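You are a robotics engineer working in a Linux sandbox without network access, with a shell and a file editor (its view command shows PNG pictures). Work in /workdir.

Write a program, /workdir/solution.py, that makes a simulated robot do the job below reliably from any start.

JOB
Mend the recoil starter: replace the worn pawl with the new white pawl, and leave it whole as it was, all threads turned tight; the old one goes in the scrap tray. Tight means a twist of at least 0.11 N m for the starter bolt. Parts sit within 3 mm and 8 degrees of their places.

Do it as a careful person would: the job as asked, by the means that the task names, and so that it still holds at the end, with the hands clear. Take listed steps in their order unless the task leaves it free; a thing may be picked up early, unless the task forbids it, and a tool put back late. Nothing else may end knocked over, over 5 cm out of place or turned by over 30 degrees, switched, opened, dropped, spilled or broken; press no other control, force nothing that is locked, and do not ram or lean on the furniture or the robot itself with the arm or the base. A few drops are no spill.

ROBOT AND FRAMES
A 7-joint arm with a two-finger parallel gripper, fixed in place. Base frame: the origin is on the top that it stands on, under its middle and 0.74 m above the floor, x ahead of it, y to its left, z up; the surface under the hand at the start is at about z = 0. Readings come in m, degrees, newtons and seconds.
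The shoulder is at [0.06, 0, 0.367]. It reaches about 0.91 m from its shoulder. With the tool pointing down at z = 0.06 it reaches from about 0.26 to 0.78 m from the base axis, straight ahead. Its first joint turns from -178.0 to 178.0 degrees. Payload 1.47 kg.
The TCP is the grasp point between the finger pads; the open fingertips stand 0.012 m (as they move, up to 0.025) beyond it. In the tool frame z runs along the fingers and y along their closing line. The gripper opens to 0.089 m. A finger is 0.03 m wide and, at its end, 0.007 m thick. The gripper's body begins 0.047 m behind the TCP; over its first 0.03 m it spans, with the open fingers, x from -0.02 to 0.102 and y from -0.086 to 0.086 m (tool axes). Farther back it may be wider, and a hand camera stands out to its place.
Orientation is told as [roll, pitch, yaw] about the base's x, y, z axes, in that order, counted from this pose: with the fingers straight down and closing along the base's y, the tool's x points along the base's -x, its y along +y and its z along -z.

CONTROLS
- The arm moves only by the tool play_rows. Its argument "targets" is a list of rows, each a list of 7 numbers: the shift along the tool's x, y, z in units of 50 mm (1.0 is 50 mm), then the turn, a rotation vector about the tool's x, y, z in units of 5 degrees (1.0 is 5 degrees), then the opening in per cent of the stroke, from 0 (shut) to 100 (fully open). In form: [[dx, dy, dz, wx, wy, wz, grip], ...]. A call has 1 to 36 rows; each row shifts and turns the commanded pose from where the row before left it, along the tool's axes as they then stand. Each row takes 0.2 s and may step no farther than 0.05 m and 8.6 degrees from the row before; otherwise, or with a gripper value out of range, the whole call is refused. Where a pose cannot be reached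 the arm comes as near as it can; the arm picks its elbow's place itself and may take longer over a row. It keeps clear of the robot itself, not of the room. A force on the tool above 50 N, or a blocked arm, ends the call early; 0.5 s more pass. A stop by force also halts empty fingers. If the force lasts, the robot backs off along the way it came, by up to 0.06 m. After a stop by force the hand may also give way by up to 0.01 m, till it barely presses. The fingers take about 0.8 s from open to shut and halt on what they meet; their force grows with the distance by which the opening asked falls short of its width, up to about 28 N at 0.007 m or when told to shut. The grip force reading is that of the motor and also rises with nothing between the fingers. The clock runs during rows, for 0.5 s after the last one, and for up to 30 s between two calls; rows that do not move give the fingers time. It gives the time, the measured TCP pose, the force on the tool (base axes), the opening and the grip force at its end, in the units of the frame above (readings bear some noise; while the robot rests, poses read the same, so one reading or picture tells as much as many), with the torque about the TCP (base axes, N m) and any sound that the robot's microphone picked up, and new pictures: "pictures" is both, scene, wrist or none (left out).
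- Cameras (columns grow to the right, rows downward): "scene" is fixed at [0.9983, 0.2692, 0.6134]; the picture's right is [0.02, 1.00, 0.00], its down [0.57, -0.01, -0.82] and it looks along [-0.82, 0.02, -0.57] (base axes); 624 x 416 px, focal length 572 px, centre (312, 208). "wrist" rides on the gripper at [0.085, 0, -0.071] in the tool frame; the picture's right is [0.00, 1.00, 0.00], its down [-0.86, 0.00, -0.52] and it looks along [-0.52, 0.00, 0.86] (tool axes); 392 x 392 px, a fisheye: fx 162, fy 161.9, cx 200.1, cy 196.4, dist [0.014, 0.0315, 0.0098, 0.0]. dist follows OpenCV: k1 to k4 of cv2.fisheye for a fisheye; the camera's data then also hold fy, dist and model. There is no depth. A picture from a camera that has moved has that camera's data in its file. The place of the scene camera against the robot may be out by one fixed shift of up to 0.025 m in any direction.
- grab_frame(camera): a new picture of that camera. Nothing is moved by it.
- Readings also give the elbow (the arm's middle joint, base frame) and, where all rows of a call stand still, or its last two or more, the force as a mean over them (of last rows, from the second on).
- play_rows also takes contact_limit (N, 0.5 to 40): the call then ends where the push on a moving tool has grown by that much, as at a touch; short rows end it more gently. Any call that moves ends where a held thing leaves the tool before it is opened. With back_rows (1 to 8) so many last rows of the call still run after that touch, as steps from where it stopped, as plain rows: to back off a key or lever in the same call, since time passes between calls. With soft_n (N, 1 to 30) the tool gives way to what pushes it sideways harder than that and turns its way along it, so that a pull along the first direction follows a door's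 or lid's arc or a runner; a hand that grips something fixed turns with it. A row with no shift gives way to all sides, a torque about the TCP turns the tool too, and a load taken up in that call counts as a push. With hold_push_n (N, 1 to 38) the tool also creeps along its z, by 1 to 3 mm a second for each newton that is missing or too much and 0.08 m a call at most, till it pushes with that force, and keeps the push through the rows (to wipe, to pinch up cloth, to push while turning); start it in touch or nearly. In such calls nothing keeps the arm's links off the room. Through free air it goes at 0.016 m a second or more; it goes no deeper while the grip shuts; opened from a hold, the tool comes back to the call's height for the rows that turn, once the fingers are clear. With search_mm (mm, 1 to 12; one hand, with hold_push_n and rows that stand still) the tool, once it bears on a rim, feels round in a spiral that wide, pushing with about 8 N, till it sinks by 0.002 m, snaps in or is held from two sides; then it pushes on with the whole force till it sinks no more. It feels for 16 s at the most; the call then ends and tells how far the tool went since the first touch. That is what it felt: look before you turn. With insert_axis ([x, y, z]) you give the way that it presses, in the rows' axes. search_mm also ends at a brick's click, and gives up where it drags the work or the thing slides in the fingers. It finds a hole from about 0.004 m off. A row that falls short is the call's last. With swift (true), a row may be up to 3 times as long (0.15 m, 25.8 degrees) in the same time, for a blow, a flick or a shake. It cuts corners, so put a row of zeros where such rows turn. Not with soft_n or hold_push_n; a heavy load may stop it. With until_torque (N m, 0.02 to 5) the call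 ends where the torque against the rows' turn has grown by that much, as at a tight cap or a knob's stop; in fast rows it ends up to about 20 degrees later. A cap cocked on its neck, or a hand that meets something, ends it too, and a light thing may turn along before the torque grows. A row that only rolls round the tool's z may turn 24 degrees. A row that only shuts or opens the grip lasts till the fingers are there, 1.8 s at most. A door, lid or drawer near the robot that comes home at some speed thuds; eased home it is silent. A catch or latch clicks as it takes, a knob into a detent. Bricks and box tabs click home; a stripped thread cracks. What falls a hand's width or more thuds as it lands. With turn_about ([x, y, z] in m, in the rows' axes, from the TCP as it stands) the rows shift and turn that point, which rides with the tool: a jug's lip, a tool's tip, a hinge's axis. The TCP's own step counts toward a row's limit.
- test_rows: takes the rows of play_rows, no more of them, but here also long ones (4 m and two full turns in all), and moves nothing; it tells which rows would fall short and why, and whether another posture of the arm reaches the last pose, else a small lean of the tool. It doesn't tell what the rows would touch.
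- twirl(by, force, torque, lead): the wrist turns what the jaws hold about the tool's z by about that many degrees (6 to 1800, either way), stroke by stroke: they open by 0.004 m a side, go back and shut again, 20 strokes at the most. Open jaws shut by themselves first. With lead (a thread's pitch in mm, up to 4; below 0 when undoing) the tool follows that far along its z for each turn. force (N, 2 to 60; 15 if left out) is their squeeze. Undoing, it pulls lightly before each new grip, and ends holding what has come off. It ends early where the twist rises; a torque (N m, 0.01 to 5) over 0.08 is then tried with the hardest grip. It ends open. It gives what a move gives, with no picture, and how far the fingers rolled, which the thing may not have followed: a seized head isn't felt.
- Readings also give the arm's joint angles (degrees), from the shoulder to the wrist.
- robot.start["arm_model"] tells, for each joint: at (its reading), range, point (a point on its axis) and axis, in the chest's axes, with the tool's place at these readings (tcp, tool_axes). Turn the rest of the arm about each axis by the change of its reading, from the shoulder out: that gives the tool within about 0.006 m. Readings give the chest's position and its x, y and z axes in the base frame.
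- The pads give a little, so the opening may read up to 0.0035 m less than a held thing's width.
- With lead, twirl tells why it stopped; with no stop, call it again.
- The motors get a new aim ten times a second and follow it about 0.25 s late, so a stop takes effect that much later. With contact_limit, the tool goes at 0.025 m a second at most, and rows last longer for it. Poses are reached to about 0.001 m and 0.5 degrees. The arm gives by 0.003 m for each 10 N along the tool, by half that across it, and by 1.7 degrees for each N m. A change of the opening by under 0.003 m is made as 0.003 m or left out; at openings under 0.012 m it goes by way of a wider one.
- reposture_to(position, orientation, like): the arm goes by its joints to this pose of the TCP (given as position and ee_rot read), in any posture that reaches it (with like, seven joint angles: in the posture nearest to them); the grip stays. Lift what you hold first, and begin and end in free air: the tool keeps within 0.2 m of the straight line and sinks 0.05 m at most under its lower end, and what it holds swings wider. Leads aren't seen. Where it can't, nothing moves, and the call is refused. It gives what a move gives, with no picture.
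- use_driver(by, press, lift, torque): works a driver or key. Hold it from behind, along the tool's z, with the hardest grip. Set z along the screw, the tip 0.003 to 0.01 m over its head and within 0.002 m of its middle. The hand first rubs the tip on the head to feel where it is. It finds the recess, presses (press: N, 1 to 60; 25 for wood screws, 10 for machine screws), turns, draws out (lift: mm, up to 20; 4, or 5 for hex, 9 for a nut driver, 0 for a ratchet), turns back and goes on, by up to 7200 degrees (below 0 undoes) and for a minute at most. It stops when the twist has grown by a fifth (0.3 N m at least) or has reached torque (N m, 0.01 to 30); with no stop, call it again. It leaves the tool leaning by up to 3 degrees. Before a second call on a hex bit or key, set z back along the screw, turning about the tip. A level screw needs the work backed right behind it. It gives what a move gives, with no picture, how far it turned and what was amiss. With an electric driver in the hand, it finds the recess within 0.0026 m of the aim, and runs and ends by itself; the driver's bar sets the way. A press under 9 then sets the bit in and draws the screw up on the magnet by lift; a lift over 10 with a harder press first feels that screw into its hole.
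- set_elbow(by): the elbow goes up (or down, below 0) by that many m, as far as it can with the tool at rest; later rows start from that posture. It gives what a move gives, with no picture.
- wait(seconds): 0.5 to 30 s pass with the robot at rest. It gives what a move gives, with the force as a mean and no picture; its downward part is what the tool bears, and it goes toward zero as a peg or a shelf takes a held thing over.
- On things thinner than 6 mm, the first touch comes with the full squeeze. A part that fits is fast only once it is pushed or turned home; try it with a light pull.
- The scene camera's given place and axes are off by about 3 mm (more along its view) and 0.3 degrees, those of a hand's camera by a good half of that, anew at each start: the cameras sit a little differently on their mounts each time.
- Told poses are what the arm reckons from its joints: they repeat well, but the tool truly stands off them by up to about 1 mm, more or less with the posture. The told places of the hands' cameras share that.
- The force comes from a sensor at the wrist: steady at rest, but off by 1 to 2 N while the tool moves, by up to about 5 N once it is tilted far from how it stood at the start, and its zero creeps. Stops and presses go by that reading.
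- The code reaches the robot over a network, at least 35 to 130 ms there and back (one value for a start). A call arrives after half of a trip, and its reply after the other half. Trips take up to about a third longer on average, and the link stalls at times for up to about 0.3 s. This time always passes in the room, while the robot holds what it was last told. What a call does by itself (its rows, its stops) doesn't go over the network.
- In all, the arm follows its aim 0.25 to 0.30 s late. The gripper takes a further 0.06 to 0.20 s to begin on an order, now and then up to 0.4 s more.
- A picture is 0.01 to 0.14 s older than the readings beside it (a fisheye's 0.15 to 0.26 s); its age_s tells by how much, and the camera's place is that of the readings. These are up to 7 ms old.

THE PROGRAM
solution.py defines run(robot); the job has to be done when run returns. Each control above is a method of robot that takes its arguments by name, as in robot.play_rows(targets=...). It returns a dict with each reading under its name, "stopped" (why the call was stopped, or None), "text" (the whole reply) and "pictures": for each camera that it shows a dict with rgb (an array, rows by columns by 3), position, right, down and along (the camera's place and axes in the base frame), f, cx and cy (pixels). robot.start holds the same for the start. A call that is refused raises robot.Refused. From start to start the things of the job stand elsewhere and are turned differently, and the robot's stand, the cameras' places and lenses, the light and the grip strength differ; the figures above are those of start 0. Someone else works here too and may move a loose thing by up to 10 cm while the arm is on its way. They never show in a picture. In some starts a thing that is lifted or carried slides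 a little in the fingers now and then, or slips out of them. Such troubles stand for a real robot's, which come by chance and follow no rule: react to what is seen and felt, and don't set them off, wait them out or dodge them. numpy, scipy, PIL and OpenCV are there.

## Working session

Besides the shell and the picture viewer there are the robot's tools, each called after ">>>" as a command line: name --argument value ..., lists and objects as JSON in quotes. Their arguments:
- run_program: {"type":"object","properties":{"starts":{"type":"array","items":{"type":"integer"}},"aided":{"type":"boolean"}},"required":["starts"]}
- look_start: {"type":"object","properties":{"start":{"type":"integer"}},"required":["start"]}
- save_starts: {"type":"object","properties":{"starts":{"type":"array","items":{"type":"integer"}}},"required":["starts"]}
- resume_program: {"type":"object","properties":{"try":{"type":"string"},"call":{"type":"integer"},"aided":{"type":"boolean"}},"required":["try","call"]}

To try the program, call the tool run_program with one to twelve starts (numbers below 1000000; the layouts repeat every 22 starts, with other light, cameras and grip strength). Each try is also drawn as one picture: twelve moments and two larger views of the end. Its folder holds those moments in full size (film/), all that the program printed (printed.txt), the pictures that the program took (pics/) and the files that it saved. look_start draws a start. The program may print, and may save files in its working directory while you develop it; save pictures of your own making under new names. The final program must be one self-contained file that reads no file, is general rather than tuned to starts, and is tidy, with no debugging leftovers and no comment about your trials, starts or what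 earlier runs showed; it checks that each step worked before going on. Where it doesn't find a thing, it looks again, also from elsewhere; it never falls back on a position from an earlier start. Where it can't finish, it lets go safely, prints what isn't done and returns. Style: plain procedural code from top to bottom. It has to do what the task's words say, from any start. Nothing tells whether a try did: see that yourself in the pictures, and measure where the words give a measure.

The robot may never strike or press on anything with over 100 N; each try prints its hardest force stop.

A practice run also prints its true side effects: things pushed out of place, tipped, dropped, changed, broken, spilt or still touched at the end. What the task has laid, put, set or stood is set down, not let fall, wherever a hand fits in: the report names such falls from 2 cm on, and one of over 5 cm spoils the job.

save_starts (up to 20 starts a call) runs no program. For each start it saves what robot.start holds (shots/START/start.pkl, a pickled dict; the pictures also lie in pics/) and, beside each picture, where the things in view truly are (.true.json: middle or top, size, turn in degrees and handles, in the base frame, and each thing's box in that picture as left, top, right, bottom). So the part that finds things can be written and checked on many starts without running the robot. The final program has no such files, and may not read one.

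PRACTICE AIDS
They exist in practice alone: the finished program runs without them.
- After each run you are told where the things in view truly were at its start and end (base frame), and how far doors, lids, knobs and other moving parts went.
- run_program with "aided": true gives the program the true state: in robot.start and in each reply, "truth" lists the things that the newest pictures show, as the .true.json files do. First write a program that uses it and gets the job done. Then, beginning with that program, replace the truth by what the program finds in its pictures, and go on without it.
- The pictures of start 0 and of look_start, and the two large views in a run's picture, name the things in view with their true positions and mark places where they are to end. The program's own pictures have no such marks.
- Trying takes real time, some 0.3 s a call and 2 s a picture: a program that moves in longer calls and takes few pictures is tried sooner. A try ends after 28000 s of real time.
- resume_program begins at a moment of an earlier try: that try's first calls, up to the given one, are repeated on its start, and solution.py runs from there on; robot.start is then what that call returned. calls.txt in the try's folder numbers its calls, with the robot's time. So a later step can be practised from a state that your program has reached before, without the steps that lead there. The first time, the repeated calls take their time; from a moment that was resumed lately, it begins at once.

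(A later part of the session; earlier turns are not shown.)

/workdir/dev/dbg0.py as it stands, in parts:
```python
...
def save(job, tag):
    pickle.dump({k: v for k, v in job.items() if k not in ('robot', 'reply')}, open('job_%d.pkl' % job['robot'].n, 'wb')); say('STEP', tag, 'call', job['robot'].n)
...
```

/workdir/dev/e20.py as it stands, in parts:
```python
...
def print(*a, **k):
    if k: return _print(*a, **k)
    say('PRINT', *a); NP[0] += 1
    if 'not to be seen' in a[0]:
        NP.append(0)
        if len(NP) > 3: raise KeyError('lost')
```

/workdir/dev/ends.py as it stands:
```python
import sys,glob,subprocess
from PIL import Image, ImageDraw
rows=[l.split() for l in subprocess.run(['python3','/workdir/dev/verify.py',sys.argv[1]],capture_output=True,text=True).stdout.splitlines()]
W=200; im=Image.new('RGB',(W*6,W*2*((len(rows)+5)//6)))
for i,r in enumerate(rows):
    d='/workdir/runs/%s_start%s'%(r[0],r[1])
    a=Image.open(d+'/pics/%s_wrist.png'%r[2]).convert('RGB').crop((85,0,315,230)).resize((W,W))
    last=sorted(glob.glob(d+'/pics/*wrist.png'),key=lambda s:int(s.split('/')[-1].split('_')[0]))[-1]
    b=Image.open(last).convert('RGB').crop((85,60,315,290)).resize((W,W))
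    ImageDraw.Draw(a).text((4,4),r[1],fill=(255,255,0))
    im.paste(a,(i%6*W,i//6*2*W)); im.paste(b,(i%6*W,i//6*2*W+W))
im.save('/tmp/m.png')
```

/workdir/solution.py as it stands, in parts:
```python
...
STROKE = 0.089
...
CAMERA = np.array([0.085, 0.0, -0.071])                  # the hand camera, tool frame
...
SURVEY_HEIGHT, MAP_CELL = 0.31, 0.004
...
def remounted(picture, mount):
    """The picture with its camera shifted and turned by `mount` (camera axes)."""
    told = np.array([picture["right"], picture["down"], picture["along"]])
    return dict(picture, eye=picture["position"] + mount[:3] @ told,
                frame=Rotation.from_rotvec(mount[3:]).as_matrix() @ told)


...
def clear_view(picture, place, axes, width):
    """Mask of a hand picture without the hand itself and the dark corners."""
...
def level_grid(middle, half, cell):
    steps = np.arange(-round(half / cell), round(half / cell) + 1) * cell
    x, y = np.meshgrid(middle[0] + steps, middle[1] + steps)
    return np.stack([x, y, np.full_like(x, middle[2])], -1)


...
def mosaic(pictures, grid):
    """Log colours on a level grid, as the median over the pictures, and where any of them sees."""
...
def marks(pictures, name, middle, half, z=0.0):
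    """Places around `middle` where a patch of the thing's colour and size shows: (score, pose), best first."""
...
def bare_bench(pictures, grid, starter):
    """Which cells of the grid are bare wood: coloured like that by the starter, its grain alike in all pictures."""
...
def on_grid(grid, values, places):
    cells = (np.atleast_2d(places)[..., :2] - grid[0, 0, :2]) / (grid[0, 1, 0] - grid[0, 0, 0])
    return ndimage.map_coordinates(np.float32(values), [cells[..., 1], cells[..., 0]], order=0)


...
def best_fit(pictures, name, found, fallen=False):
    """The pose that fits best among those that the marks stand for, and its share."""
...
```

```bash
cd /workdir && cat src/p5*.py src/p6*.py; ls dev; cat ck
```

```text
# ---------------------------------------------------------------- the bolt

def flats_heading(bolt, facing):
    """The heading nearest to `facing` at which the fingers meet two flats of the bolt."""
    return facing + wrap(bolt[3] + 30 - facing, 60)


def touch_bolt(job, facing):
    """The pose of the bolt in the post, its height felt with the shut fingers.  They end open, just over its head."""
    def bolt_by():
        return seat(job, "bolt") + [0, 0, 0, job["flats"], 0]

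    set_opening(job, 0)
    heading = flats_heading(bolt_by(), bearing(bolt_by()[:3]) + facing)
    hover(job, "starter", lambda: raised(top_grip("bolt", bolt_by(), heading), 0.03))
    bolt = bolt_by()
    if not go(job, top_grip("bolt", bolt, heading), step=FEEL, contact_limit=3):
        raise Trouble("the bolt is not in the post")
    bolt[2] = max(bolt[2], job["place"][2] - tip_reach(0) - BOLT_HEAD)
    go(job, raised(pose_now(job), 0.005))
    set_opening(job, 0.028)
    return bolt


def regrip(job, bolt, facing):
    """Let go of the bolt, roll the hand back for the next stroke and shut on the head again."""
    set_opening(job, 0.028)
    grip = top_grip("bolt", bolt, flats_heading(bolt, bearing(bolt[:3]) + facing))
    back = wrap(pose_now(job)[3] - bearing(bolt[:3])) - wrap(grip[3] - bearing(bolt[:3]))
    if abs(back) > 1:
        spin(job, back, pace=24)
    if abs(job["place"][2] - job["aim"][2]) > 0.0009:
        job["aim"] = at_height(job["aim"], job["place"][2])
    if np.linalg.norm(job["aim"] - grip[:3]) > 0.0005:
        go(job, grip, step=FEEL, contact_limit=4)
    set_opening(job, 0)
    if abs(job["width"] - BOLT_FLATS) > 0.003:
        raise Trouble("the bolt is not in the fingers")


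def stroke(job, bolt, angle, **options):
    """Turn the held bolt clockwise, following its thread.  Updates `bolt`; returns why it stopped early, or None."""
    start, home = pose_now(job)[3], seat(job, "bolt")
    stopped = spin(job, angle, PITCH * angle / 360, **options)
    turned = angle / 2 + wrap(start - pose_now(job)[3] - angle / 2)
    bolt[2:4] = max(bolt[2] - PITCH * turned / 360, home[2]), pose_now(job)[3] + 30
    job["flats"] = bolt[3] - home[3]
    return stopped


def unscrew_bolt(job):
    """Turn the bolt out, stroke by stroke, till a light pull meets no resistance."""
    bolt = touch_bolt(job, -SWING / 2)
    for count in range(18):
        regrip(job, bolt, -SWING / 2)
        if count == 0:
            bear_down(job, PRESS)
            stroke(job, bolt, -120, pace=6)
            bear_down(job, 0)
        elif stroke(job, bolt, -SWING, push=PRESS / 2):
            raise Trouble("the bolt does not turn")
        if bolt[2] > seat(job, "bolt")[2] + THREAD:
            bolt[2], grip = seat(job, "bolt")[2] + THREAD, pose_now(job)
            if not go(job, raised(grip, 0.005), step=0.0007, contact_limit=2.5) and job["force"][2] > -2:
                bolt[:3] = job["place"] - (GRIPS["bolt"][1] + tip_reach(BOLT_FLATS)) * UP
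                shut_on(job, "bolt", bolt, BOLT_FLATS)
                lift(job, 0.015)
                return
            go(job, grip, step=0.0007)
    raise Trouble("the bolt does not come free")


def stand_bolt(job):
    """Stand the bolt in the hole of the block, out of the post or from wherever it fell."""
    def mouth_by(stance):
        return carrying(job, placed(things["block"], BLOCK_HOLE) + BOLT_SHANK * UP, *stance)

    things = job["things"]
    if job["bolt stands"]:
        return
    if "bolt" in job["seated"]:
        unscrew_bolt(job)
    else:
        retake_bolt(job)
    if abs(upright_lean(job)) > 90:
        raise Trouble("the bolt is upside down")
    ways = stances(things["block"][:3], [upright_lean(job)])
    stance = ways[easiest(job, [raised(mouth_by(way), -HOLE_DEPTH) for way in ways], 0.03, ("block",))]
    hover(job, "block", lambda: raised(mouth_by(stance), 0.025))
    fit_in(job, mouth_by(stance), HOLE_DEPTH)
    let_go(job)
    job["bolt stands"] = True


def insert_bolt(job):
    """Take the bolt from the block and stand it in the post."""
    def bolt_by():
        return np.r_[placed(things["block"], BLOCK_HOLE) + (BOLT_SHANK - HOLE_DEPTH) * UP, heading + 30, 0]

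    def mouth_by():
        return carrying(job, raised(things["starter"], POST_TOP + BOLT_SHANK), bearing(things["starter"][:3]) + SWING / 2)

    if "bolt" in job["seated"]:
        return
    stand_bolt(job)
    things = job["things"]
    grips = [top_grip("bolt", things["bolt"], things["bolt"][3] + angle) for angle in range(30, 360, 60)]
    heading = grips[easiest(job, grips, 0.03, ("block", "bolt"))][3]
    set_opening(job, 0.03)
    hover(job, "block", lambda: raised(top_grip("bolt", bolt_by(), heading), 0.04))
    job["bolt stands"] = False
    take(job, "bolt", bolt_by(), top_grip("bolt", bolt_by(), heading), BOLT_FLATS)
    hover(job, "starter", lambda: raised(mouth_by(), 0.015))
    fit_in(job, mouth_by(), 0.013)
    let_go(job)
    job["flats"] = things.pop("bolt")[3] - things["starter"][3]
    job["seated"].add("bolt")


def nip_up(job, bolt, no_twist):
    """Turn the held bolt on in small steps, pushing so that the starter stays put.  Gives the most twist that lasted.

    It ends early where the corners of the head force the fingers apart.
    """
    twists, most = [0.0], 0.0
    while most < TWIST and len(twists) < 8 and job["width"] < BOLT_FLATS + 0.001:
        bear_down(job, PRESS)
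        stroke(job, bolt, 4, pace=2)
        twists.append(job["reply"]["moment"][2] - no_twist)
        most = max(most, np.mean(twists[-2:]))
    lag = 30 - np.degrees(np.arccos(min(job["width"] / BOLT_FLATS * np.cos(np.radians(30)), 1)))
    stroke(job, bolt, -3, pace=2)
    bolt[3] += max(lag - 3, 0)
    bear_down(job, 0)
    return most


def tighten_bolt(job):
    """Turn the bolt in till it bears, nip it up, and feel that its head is down."""
    bolt = touch_bolt(job, SWING / 2)
    no_twist, twists = job["robot"].wait(seconds=1)["moment"][2], [0.0, 0.0]
    for _ in range(20):
        regrip(job, bolt, SWING / 2)
        near = bolt[2] < seat(job, "bolt")[2] + 0.003
        if stroke(job, bolt, SWING, pace=8 if near else 15, push=PRESS / 2, until_torque=0.06):
            twists = sorted(twists + [nip_up(job, bolt, no_twist)])
        if twists[-1] >= TWIST or twists[-2] >= LEAST_TWIST:
            set_opening(job, 0.028)
            go(job, raised(pose_now(job), 0.025))
            if touch_bolt(job, 0)[2] > seat(job, "bolt")[2] + 0.0022:
                raise Trouble("the bolt is tight but stands too high")
            print(f"The bolt is tightened to {twists[-1]:.2f} N m.")
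            return
    raise Trouble("the bolt does not come tight")


# ---------------------------------------------------------------- the washer and the plate

def take_off(job, name):
    """Lift the washer or the plate off the post and lay it on the bench."""
    def grip_by():
        home = seat(job, name)
        return top_grip(name, home, bearing(home) + wrap(home[3] - bearing(home), FACETS[name]))

    if name in job["seated"]:
        set_opening(job, GRIPS[name][0] + 0.014)
        hover(job, "starter", lambda: raised(grip_by(), 0.035))
        come_down(job, name, grip_by())
        shut_on(job, name, seat(job, name), GRIPS[name][0])
        lift(job, POST_TOP - SEATS[name] + 0.006)
        park(job)


def see_seated(job, name):
    """Look whether the part that was just let go sits in its place.  Gives its pose."""
    picture = look_down_on(job, job["things"]["starter"], height=0.19)
    hover(job, "starter", lambda: pose_now(job))
    pose, share = fit_shape([picture], name, seat(job, name), FREE[name])
    if share < 0.75 * SURE[name][1] or not in_seat(job, name, pose):
        raise Trouble(f"the {name} does not sit in its place")
    job["things"].pop(name, None)
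    job["seated"].add(name)
    return pose


def put_back(job, name):
    """Take the plate or the washer from the bench and lay it over the post, turned as it was."""
    def grip_by():
        return top_grip(name, things[name], heading)

    def mouth_by():
        return carrying(job, raised(things["starter"], POST_TOP), -job["turned"][name])

    if name in job["seated"]:
        return
    things, width = job["things"], GRIPS[name][0]
    ends = things["starter"][3] + np.arange(0, 360, FACETS[name])
    plans = [[top_grip(name, things[name], end + job["turned"][name]), raised(top_grip(name, seat(job, name), end), 0.03)]
             for end in ends]
    heading = plans[easiest(job, plans, width + 0.014, (name,), abs(wrap(ends - bearing(things["starter"]))) / 60)][0][3]
    set_opening(job, width + 0.014)
    pose = hover(job, name, lambda: raised(grip_by(), 0.05))
    take(job, name, pose, grip_by(), width)
    hover(job, "starter", lambda: raised(mouth_by(), 0.02))
    fit_in(job, mouth_by(), POST_TOP - SEATS[name])
    let_go(job, 0.04)
    see_seated(job, name)


# ---------------------------------------------------------------- the pawls

def side_grip(pawl):
    """The grip on a pawl in the reel: by its sides near the tip, clear of the post."""
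    return pose_for(placed(pawl, [-0.0003, 0.0135, -0.0027]), [0, 0, tip_reach(PAWL_WIDTH)],
                    bearing(pawl[:3]) + wrap(pawl[3] + 91.5 - bearing(pawl[:3]), 180))


def tell_worn(job):
    """See on which side of the reel the brown pawl sits."""
    picture = look_down_on(job, job["things"]["starter"], height=0.18)
    hover(job, "starter", lambda: pose_now(job))
    spots = np.array([placed(seat(job, name), [(0, y, PAWL_THICK / 2) for y in (-0.012, -0.006, 0, 0.006)])
                      for name in ("worn pawl", "good pawl")])
    brown = np.median(tinted(np.log(sample(picture, picture["rgb"], spots) + 8), "worn pawl"), 1)
    if abs(brown[0] - brown[1]) < 0.25:
        raise Trouble("the worn pawl cannot be told from the good one")
    job["side"] += 180 * int(np.argmax(brown))


def scrap_pawl(job):
    """Draw the worn pawl out and set it down in the tray."""
    name, things = "worn pawl", job["things"]
    tray = find(job, "tray")
    if name in job["seated"]:
        set_opening(job, PAWL_WIDTH + 0.009)
        hover(job, "starter", lambda: raised(side_grip(seat(job, name)), 0.045))
        take(job, name, seat(job, name), side_grip(seat(job, name)), PAWL_WIDTH)
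    elif not in_tray(job, things[name]):
        pick_up(job, name)
    if job["held"]:
        poses = np.array([carrying(job, at_height(tray, 0.02), *way) for way in stances(tray[:3], (0, 15, -15, 30, -30, 45))])
        set_down(job, poses[easiest(job, poses, job["width"] + 0.014, extra=abs(poses[:, 4]) / 30)])
        find(job, "tray")
        if not in_tray(job, things[name] * [1, 1, 0, 1, 1]):
            raise Trouble("the worn pawl is not in the tray")


def swing_home(job, name, pose):
    """Swing a pawl about its peg till it lies as it should."""
    off = wrap(seat(job, name)[3] - pose[3])
    if abs(off) > 4:
        grip, peg = side_grip(pose), placed(pose, PEG_END)
        set_opening(job, PAWL_WIDTH + 0.009)
        travel(job, raised(grip, 0.035))
        come_down(job, name, grip)
        set_opening(job, 0)
        arc = [np.r_[peg + turn("z", part) @ (grip[:3] - peg), grip[3] + part, 0] for part in np.linspace(0, off, 5)]
        go(job, *arc, swing=3, contact_limit=3)
        set_opening(job, PAWL_WIDTH + 0.009)
        go(job, raised(pose_now(job), 0.04), step=0.01)
        if abs(wrap(seat(job, name)[3] - see_seated(job, name)[3])) > 6:
            raise Trouble(f"the {name} lies askew")


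def fit_pawl(job):
    """Take the new pawl by its top and put its peg into the empty hole of the reel."""
    def mouth_by():
        home = seat(job, "pawl")
        return carrying(job, raised(home, -PEG_END[2] - PAWL_THICK / 2), home[3], LOW_LEAN - 90)

    if "pawl" not in job["seated"]:
        lay_pawl_ready(job)
        fetch(job, "pawl", flat_grip(job["things"]["pawl"]), PAWL_LENGTH)
        hover(job, "starter", lambda: raised(mouth_by(), 0.035))
        fit_in(job, mouth_by(), lowest_tip(mouth_by(), job["axes"], PAWL_LENGTH) - REEL_TOP)
        let_go(job, 0.04, 0.008)
    swing_home(job, "pawl", see_seated(job, "pawl"))


def cover_pawls(job):
    """See that both white pawls lie as they should, then put the plate back over them."""
    if "plate" not in job["seated"]:
        for _ in range(2):
            job["side"] += 180
            swing_home(job, "pawl", see_seated(job, "pawl"))
        put_back(job, "plate")


# ---------------------------------------------------------------- the whole job

def gather(job, name):
    """Find a part that got away, and bring it to where the next try can take it."""
    set_opening(job, STROKE)
    pose = locate(job, name)
    job["seated"].discard(name)
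    failures = sum(np.linalg.norm(grip[:2] - pose[:2]) < 0.04 for grip in job["tried"])
    if failures % 3 == 2 and pose[2] < 0.021 and not in_tray(job, pose):
        draw_clear(job, name)
        set_opening(job, STROKE)
        pose = locate(job, name)
    if np.linalg.norm(pose[:2] - job["things"]["starter"][:2]) < 2 * HANDLE_OUT:
        hover(job, "starter", lambda: pose_now(job))
    aloft = pose[2] > LYING.get(name, 0) + 0.003 + 0.005 * (name in LYING) or in_tray(job, pose)
    room = np.linalg.norm(obstacles(job, (name,))[:, :2] - pose[:2], axis=1).min()
    awkward = name in FACETS and (room < 0.034 or not 0.22 < stretch(pose) < 0.69)
    if in_seat(job, name, pose):
        job["seated"].add(name)
        del job["things"][name]
        if "pawl" in name:
            swing_home(job, name, pose)
    elif name == "bolt" or (name == "worn pawl" and aloft):
        return
    elif aloft or awkward:
        pick_up(job, name)
        park(job)
    else:
        find(job, name)


def free_hand(job):
    """Set down whatever the fingers still hold, open them and rise clear."""
    if holding(job):
        try:
            lift(job, 0.02)
            park(job)
        except Trouble:
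            if holding(job):
                feel_down(job, job["aim"][2])
    if job["held"]:
        part_with(job)
    if job["opening"] <= max(job["width"] - 0.001, 0):
        set_opening(job, job["width"] + 0.008)
    clear = raised(pose_now(job), np.clip(0.14 - job["aim"][2], 0, 0.06))
    try:
        go(job, clear, step=0.005, contact_limit=8)
    except Trouble:
        go(job, eased(clear), step=WARY, contact_limit=4)


def stand_clear(job):
    """Free the hand and take it well up from the work."""
    free_hand(job)
    go(job, raised(pose_now(job), max(0.22 - job["aim"][2], 0)), step=0.005, contact_limit=8)


def attempt(job, part, step, *arguments):
    """Do a step; when it goes wrong, free the hand, see to the part and try again.  True once it has worked."""
    for count in range(10):
        try:
            if count:
                free_hand(job)
                if part and (part not in job["seated"] or count % 2 == 0):
                    gather(job, part)
            step(job, *arguments)
            return True
        except (Trouble, job["robot"].Refused, ValueError) as trouble:
            print(f"Trying again: {trouble}")
    return False


def run(robot):
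    job = begin(robot)
    steps = [("find the things", None, survey),
             ("lay the new pawl ready", "pawl", lay_pawl_ready),
             ("take the bolt out", "bolt", stand_bolt),
             ("take the washer off", "washer", take_off, "washer"),
             ("take the plate off", "plate", take_off, "plate"),
             ("tell the pawls apart", None, tell_worn),
             ("scrap the worn pawl", "worn pawl", scrap_pawl),
             ("fit the new pawl", "pawl", fit_pawl),
             ("put the plate back", "plate", cover_pawls),
             ("put the washer back", "washer", put_back, "washer"),
             ("put the bolt in", "bolt", insert_bolt),
             ("tighten the bolt", None, tighten_bolt)]
    while steps and attempt(job, *steps[0][1:]):
        steps.pop(0)
    attempt(job, None, stand_clear)
    print("Not done: " + ", ".join(step[0] for step in steps) if steps else "The starter is mended.")
cases.py
dbg0.py
drops.py
e0.py
e1.py
e10.py
e108.py
e11.py
e12.py
e128.py
e13.py
e14.py
e15.py
e16.py
e17.py
e18.py
e19.py
e2.py
e20.py
e21.py
e22.py
e3.py
e4.py
e5.py
e6.py
e7.py
e8.py
e9.py
ed.py
elb.py
ends.py
env.py
fit1.py
fit2.py
fitlib.py
kin.py
lib0.py
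mos.py
nip.py
pecks.py
pk2.py
qs.py
qs2.py
slim.py
smoke.py
st.py
st2.py
stn.py
strip.py
t1.py
t10.py
t11.py
t12.py
t13.py
t14.py
t15.py
t16.py
t17.py
t18.py
t19.py
t2.py
t20.py
t21.py
t22.py
t23.py
t24.py
t25.py
t26.py
t3.py
t30.py
t31.py
t32.py
t33.py
t4.py
t5.py
t6.py
t7.py
t8.py
t9.py
v1.py
v2.py
verify.py
viz.py
#!/bin/sh
python3 /workdir/dev/smoke.py
```

```bash
cd /workdir; cat dev/stn.py; echo ------; cat dev/smoke.py; echo -----; sed -n '/^def spin/,$p' src/p1*.py; sed -n '1,/^def shape_of/p' src/p2*.py
```

```text
import sys,glob,pickle,numpy as np,copy,time
sys.path.insert(0,'/tmp')
import old_sol as O, new_sol as N
np.set_printoptions(precision=3,suppress=True,linewidth=200)
seen={}
for d in sorted(sum([glob.glob('runs/%s_*/'%r) for r in ('037','043','046','054','055')],[])):
    n=int(d.split('start')[1][:-1]); L=n%22
    if seen.get(L,0)>=(9 if L in(3,13) else 1): continue
    seen[L]=seen.get(L,0)+1
    js=sorted(glob.glob(d+'job_*.pkl'),key=lambda s:int(s.split('_')[-1][:-4]))
    job=pickle.load(open(js[1],'rb')); out=[]
    job['things']['pawl']=np.array([2,2,0,0,0.])
    for M in (O,N):
        job['stations']=[]; t=time.process_time(); M.choose_station(job,'pawl'); t=time.process_time()-t
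        p,h=job['stations'][-1]; g=M.low_grip(p,h,65,.036); q,c,w,e=M.postures(job,g)
        out.append('%s %4.0f c%.1f el %.2f wr %.2f edge %.1f'%(p[:2],M.wrap(h),c[0],np.linalg.norm(job['fixed']-e,axis=1).min(),np.linalg.norm(job['fixed']-w,axis=1).min(),M.edge_risk(job,p)[0]))
    print(L,n,out[0],'->',out[1] if out[0]!=out[1] else 'same','%.1fs'%t)
------
import pickle, ast, collections, builtins, os
src = open('/workdir/solution.py').read()
os.chdir('/tmp'); G = {}; exec(src.split('# ---- debug harness')[0], G); exec(src, {})
t = ast.parse(src.split('# ---- debug harness')[0])
funcs = {n.name for n in t.body if isinstance(n, ast.FunctionDef)}
for f in t.body:
    if isinstance(f, ast.FunctionDef):
        st = {x.id for x in ast.walk(f) if isinstance(x, ast.Name) and isinstance(x.ctx, ast.Store)} | {x.arg for x in ast.walk(f) if isinstance(x, ast.arg)} | {x.name for x in ast.walk(f) if isinstance(x, (ast.FunctionDef, ast.ExceptHandler)) and x is not f}
        ld = {x.id for x in ast.walk(f) if isinstance(x, ast.Name) and isinstance(x.ctx, ast.Load)}
        called = {id(x.func) for x in ast.walk(f) if isinstance(x, ast.Call)}
        bad = ld - st - set(G) - set(dir(builtins))
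        if bad: print('UNDEFINED', f.name, bad)
        if st - ld - {'_', None}: print('UNUSED LOCAL', f.name, st - ld - {'_', None})
        val = {x.id for x in ast.walk(f) if isinstance(x, ast.Name) and id(x) not in called and x.id in funcs} - {'look_for', 'look_around'}
        if val and f.name != 'run': print('FUNCTION AS VALUE', f.name, val)
used = {x.id for x in ast.walk(t) if isinstance(x, ast.Name) and isinstance(x.ctx, ast.Load)}
print('unused', [n for n in G if n not in used and not n.startswith('__') and n != 'run'])
name, middle, pictures, truth, _ = pickle.load(open('/workdir/keep/smoke_fall.pkl', 'rb'))
job = pickle.load(open('/workdir/keep/smoke_job.pkl', 'rb'))
print(G['recognise'](job, 'tray', job['survey'], job['middle'], .55), G['viewpoint'](job, middle), len(G['free_places'](job, .04, .024)))
job['stations'] = []; import time; t0 = time.time(); G['choose_station'](job, 'pawl'); print(job['stations'], time.time() - t0)
G['fetch'] = lambda job, name, grip, width: job.update(held=[name, G['UP'] * .02]) or print(grip); G['set_down'] = lambda job, pose: print(pose); t0 = time.time(); G['bring_to_station'](job, 'pawl'); print(time.time() - t0); job['held'] = None; G['pick_up'](job, 'washer')
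print('smoke ok')
-----
def spin(job, angle, sink=0.0, pace=20.0, push=0.0, **options):
    """Roll the upright hand clockwise, sinking a little and pushing lightly.  Returns why it stopped early, or None."""
    count, grip = int(np.ceil(abs(angle) / pace)), 100 * job["opening"] / STROKE
    rows = [[0, 0, sink / count / 0.05, 0, 0, angle / count / 5, grip]] * count
    if push:
        down, up = ([[0, 0, sign * push * GIVE[2] / 3 / 0.05, 0, 0, 0, grip]] * 3 for sign in (1, -1))
        rows = down + rows + up
    stopped = note(job, job["robot"].play_rows(targets=rows, **options))["stopped"]
    job["aim"] = job["place"] if stopped else job["aim"] - sink * UP
    if stopped:
        turned = Rotation.from_matrix(job["aim_axes"].T @ job["axes"]).as_rotvec(degrees=True)[2]
        angle = angle / 2 + wrap(turned - angle / 2)
    job["aim_axes"] = job["aim_axes"] @ turn("z", angle)
    return stopped


def bear_down(job, push):
    """Shift the aim slowly till the hand pushes down with about that force."""
    for _ in range(3):
        missing = push - job["force"][2]
        if abs(missing) > 2.5:
            go(job, raised(pose_now(job), -GIVE[2] * missing), step=0.0004 if missing > 0 else 0.001, rest=3)


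def reposture(job, pose, angles):
    """Go to a pose by the joints, in the posture nearest to those angles, if the arm can."""
    axes = hand_axes(*pose[3:])
    orientation = Rotation.from_matrix(axes @ np.diag([-1.0, 1.0, -1.0])).as_euler("xyz", degrees=True)
    try:
        note(job, job["robot"].reposture_to(position=pose[:3].tolist(), orientation=orientation.tolist(), like=angles.tolist()))
    except job["robot"].Refused:
        return
    track_aim(job, pose[None, :3], axes[None], None)


def square_up(job):
    """The arm lets its elbow sink and, when folded, its shoulder twist toward the wrist.  Undo both, the tool at rest."""
    _, cost, _, elbow = postures(job, pose_now(job))
    missing = elbow[0, 2] - job["reply"]["elbow"][2]
    if np.isfinite(cost[0]) and missing > 0.025:
        note(job, job["robot"].set_elbow(by=float(missing)))
    angles, most = np.array(job["reply"]["joint angles"]), 80
    while angles[3] > 155 and 25 < abs(angles[2]) <= most:
        reposture(job, pose_now(job), angles + np.sign(angles[2]) * np.array([25, 0, -25, 0, 0, 0, 0]))
        angles, most = np.array(job["reply"]["joint angles"]), abs(angles[2]) - 5


def begin(robot):
    job = {"robot": robot, "opening": STROKE, "mount": np.zeros(6), "things": {}, "held": None,
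           "no force": np.zeros(3), "tried": [], "side": 0, "bolt stands": False, "flats": 0.0, "turned": {},
           "stations": [], "last seen": {}, "view turn": 0, "strictness": 0.8, "leaflet": np.zeros(4),
           "seated": {"bolt", "washer", "plate", "worn pawl", "good pawl"},
           "limits": np.array(robot.start["arm_model"]["range"]),
           "fixed": np.vstack([edge_points(STAND, 0.02)] + [disc(0.03, z, at=STAND_POST)[::4] for z in (0.2, 0.3, 0.4)])}
    note(job, robot.start)
    job["aim"], job["aim_axes"] = job["place"], job["axes"]
    return job


# ---------------------------------------------------------------- pictures

def remounted(picture, mount):
    """The picture with its camera shifted and turned by `mount` (camera axes)."""
    told = np.array([picture["right"], picture["down"], picture["along"]])
    return dict(picture, eye=picture["position"] + mount[:3] @ told,
                frame=Rotation.from_rotvec(mount[3:]).as_matrix() @ told)


def project(picture, points):
    q = (np.asarray(points) - picture["eye"]) @ picture["frame"].T
    if "dist" in picture:
        off = np.hypot(q[..., 0], q[..., 1]) + 1e-12
        angle = np.arctan2(off, q[..., 2])
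        scale = angle * np.polyval(np.r_[picture["dist"][::-1], 1], angle ** 2) / off
    else:
        scale = 1 / np.maximum(q[..., 2], 1e-3)
    return np.stack([picture["cx"] + picture["f"] * scale * q[..., 0],
                     picture["cy"] + picture.get("fy", picture["f"]) * scale * q[..., 1]], -1) - 0.5


def sample(picture, image, points):
    """Values of `image` where the points (rows by columns by 3) appear."""
    uv = np.clip(project(picture, points), -9, 9999).astype(np.float32)
    return cv2.remap(np.asarray(image, np.float32), uv[..., 0], uv[..., 1], cv2.INTER_LINEAR)


def tinted(colours, name):
    return np.min(colours @ np.float32(np.atleast_2d(TINTS[name]).T), -1)


def clear_view(picture, place, axes, width):
    """Mask of a hand picture without the hand itself and the dark corners."""
    mask = np.zeros(picture["rgb"].shape[:2], np.uint8)
    cv2.circle(mask, (round(picture["cx"]), round(picture["cy"])), min(mask.shape) // 2 - 9, 1, -1)
    tip, half = tip_reach(width), width / 2
    blade = [(half - 0.002, tip + 0.002), (half + 0.010, tip + 0.002), (half + 0.018, tip - 0.017),
             (half + 0.018, tip - 0.05), (half - 0.002, tip - 0.05)]
    link = [(half - 0.002, tip - 0.03), (half + 0.022, tip - 0.03), (half + 0.075, -0.05), (half - 0.002, -0.07)]
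    parts = [[(x, side * y, z) for y, z in outline for x in (-0.017, 0.017)]
             for outline in (blade, link) for side in (-1, 1)]
    parts += [[(0.022, y + dy, z) for dy in (0, 0.025) for z in (-0.039, -0.15)] for y in np.arange(-0.1, 0.09, 0.025)]
    for part in parts:
        corners = project(picture, place + np.array(part) @ axes.T)
        cv2.fillConvexPoly(mask, cv2.convexHull(np.round(corners).astype(np.int32)), 0)
    return mask


def hand_picture(job):
    picture = remounted(job["robot"].grab_frame(camera="wrist")["pictures"]["wrist"], job["mount"])
    picture["clear"] = clear_view(picture, job["place"], job["axes"], job["width"])
    return picture


def scene_picture(job):
    picture = remounted(job["robot"].grab_frame(camera="scene")["pictures"]["scene"], np.zeros(6))
    picture["clear"] = np.ones(picture["rgb"].shape[:2], np.uint8)
    return picture


def level_grid(middle, half, cell):
    steps = np.arange(-round(half / cell), round(half / cell) + 1) * cell
    x, y = np.meshgrid(middle[0] + steps, middle[1] + steps)
    return np.stack([x, y, np.full_like(x, middle[2])], -1)


def from_above(picture, grid):
    """The picture laid onto a level grid, and where that is really seen."""
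    return sample(picture, picture["rgb"], grid), sample(picture, picture["clear"], grid) > 0.99


def mosaic(pictures, grid):
    """Log colours on a level grid, as the median over the pictures, and where any of them sees."""
    views = [from_above(picture, grid) for picture in pictures]
    count = sum(seen.astype(int) for _, seen in views)
    ranked = np.sort([np.where(seen[..., None], rgb, 255) for rgb, seen in views], 0)
    middle = np.take_along_axis(ranked, (count // 2)[None, ..., None], 0)[0]
    return np.log(middle + 8), count > 0


# ---------------------------------------------------------------- shapes

def disc(radius, *heights, at=(0, 0)):
    rim = radius * toward(np.arange(0.0, 360.0, 5 if radius > 0.02 else 15))
    return np.vstack([rim + at_height(at, z) for z in heights])


def slab(outline, *heights):
    return np.array([(x, y, z) for x, y in outline for z in heights])


def box(half_x, half_y, *heights):
    return slab([(half_x, half_y), (-half_x, half_y), (-half_x, -half_y), (half_x, -half_y)], *heights)


def shape_of(name):
```

```bash
cd /workdir && sed -i 's/^W=200; im/rows=[r for r in rows if r[2]!="none"]\nW=200; im/' dev/ends.py && python3 dev/ends.py 081 && cp /tmp/m.png /tmp/b.png
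```

```text
(no output)
```

View /tmp/b.png

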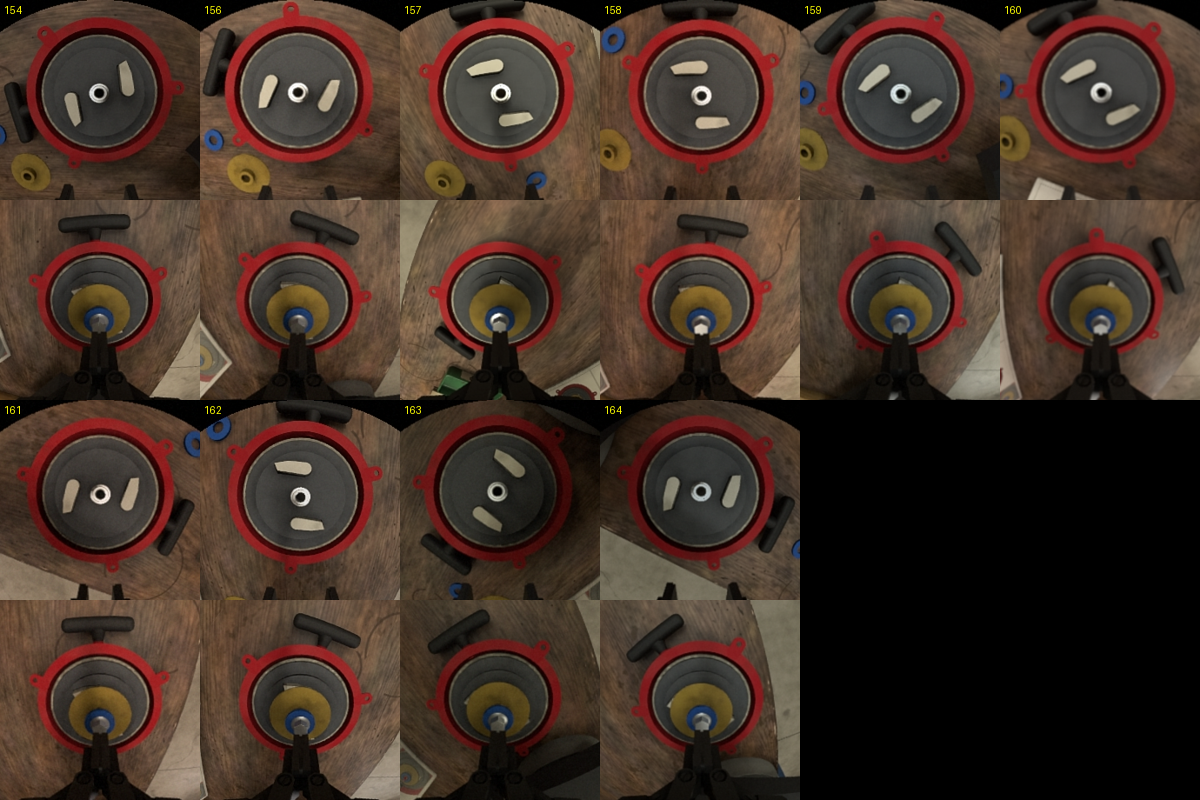

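View /workdir/runs/081_start157/film.png

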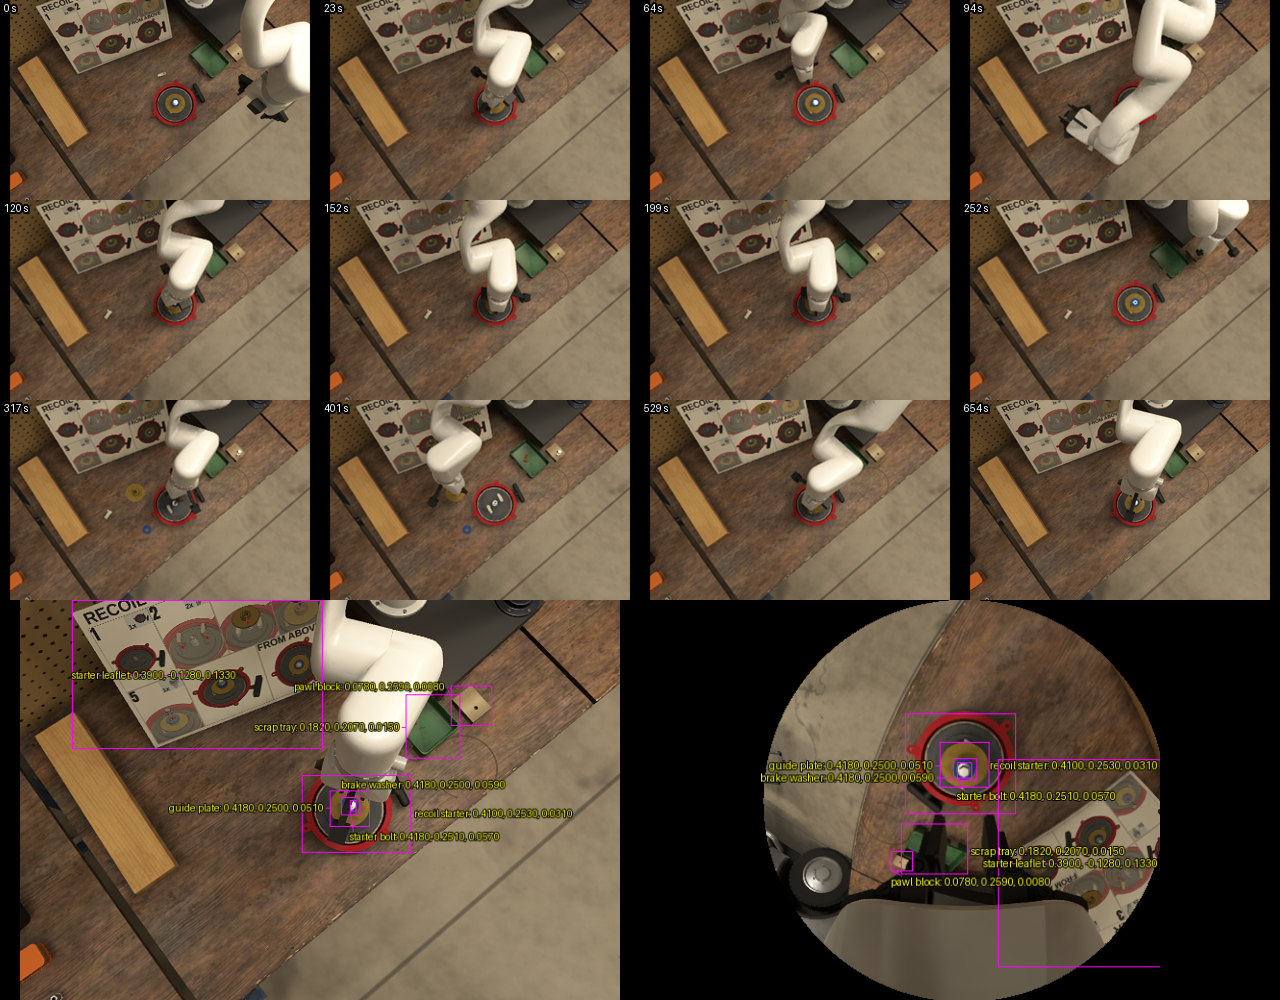

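```bash
cd /workdir && cat runs/081_start155/pics/006_wrist.json | head -c 900; echo; cat > dev/edge.py <<'EOF'
import sys,json,glob,numpy as np,cv2
sys.path.insert(0,'/workdir')
from solution import *
from PIL import Image
d='runs/081_start155/pics/'
def load(n,width=STROKE):
    j=json.load(open(d+'%03d_wrist.json'%n)); j=j.get('camera',j) if isinstance(j.get('camera'),dict) else j
    p={k:(np.array(v) if isinstance(v,list) else v) for k,v in j.items()}
    p['rgb']=np.array(Image.open(d+'%03d_wrist.png'%n).convert('RGB'))
    p=remounted(p,np.zeros(6))
    T=np.array([[0,1,0],[-0.857,0,-0.515],[-0.515,0,0.857]])
    axes=p['frame'].T@T
    p['clear']=clear_view(p,p['position']-axes@CAMERA,axes,width)
    return p
pics=[load(n) for n in (6,8,10,13,15,17)]
for p in pics: print(p['position'])
starter=np.array([.483,.2,0,0,0]); mid=np.array([.347,.245,0])
starter,share=best_fit(pics[-1:],'starter',marks(pics[-3:],'starter',mid,.4)[:1]); print(starter,share)
grid=level_grid(mid,.65,MAP_CELL)
bare=bare_bench(pics,grid,starter)
top=cv2.fillConvexPoly(np.uint8(bare),cv2.convexHull(np.int32(np.argwhere(bare.T))),1)>0
col=np.clip(np.exp(mosaic(pics,grid)[0])-8,0,255).astype(np.uint8)
im=cv2.resize(col,None,fx=3,fy=3)
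for m,c in((bare,(0,255,0)),(top,(255,255,0))):
    cs=cv2.findContours(cv2.resize(np.uint8(m),None,fx=3,fy=3,interpolation=0),cv2.RETR_LIST,cv2.CHAIN_APPROX_NONE)[0]
    cv2.drawContours(im,cs,-1,c,1)
inland=ndimage.distance_transform_edt(top)*MAP_CELL
for n in (200,236,252,280):
    p=load(n,.03); pos=p['position']
    pose,share=best_fit([p],'pawl',marks([p],'pawl',pos,.06,.006)[:1]); print(n,pose,share,on_grid(grid,inland,pose))
    c=((pose[:2]-grid[0,0,:2])/MAP_CELL*3).astype(int); cv2.circle(im,tuple(map(int,c)),5,(255,0,255),2); cv2.putText(im,str(n),tuple(map(int,c+6)),0,.4,(255,0,255))
Image.fromarray(im).save('/tmp/c.png')
EOF
python3 dev/edge.py
```

```text
{"position": [0.3854, 0.3523, 0.3789], "right": [0.9961, -0.0876, -0.001], "down": [-0.0744, -0.8515, 0.5191], "along": [-0.0464, -0.517, -0.8547], "f": 162.0, "cx": 200.1, "cy": 196.4, "fy": 161.9, "dist": [0.014, 0.0315, 0.0098, 0.0], "model": "fisheye", "age_s": 0.159}
[0.3854 0.3523 0.3789]
[0.4355 0.352  0.3798]
[0.3854 0.402  0.3799]
[0.4641 0.2586 0.38  ]
[0.514  0.2583 0.3799]
[0.4644 0.3088 0.3804]
[  0.48439517   0.20445867   0.         111.80833058   0.        ] 0.5987378191762863
200 [6.21185435e-01 2.87509209e-01 6.00000000e-03 2.95746036e+02
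 9.00000000e+01] 0.8921865988697969 [0.128]
236 [3.55035435e-01 2.57152048e-01 6.00000000e-03 2.21097728e+02
 2.70000000e+02] 0.8533128432505972 [0.172]
252 [4.27281456e-01 3.62284254e-01 6.00000000e-03 2.99660351e+02
 2.70000000e+02] 0.8753701542527048 [0.064]
280 [4.29422079e-01 3.59174566e-01 6.00000000e-03 2.98786294e+02
 9.00000000e+01] 0.9100763296998652 [0.064]
```

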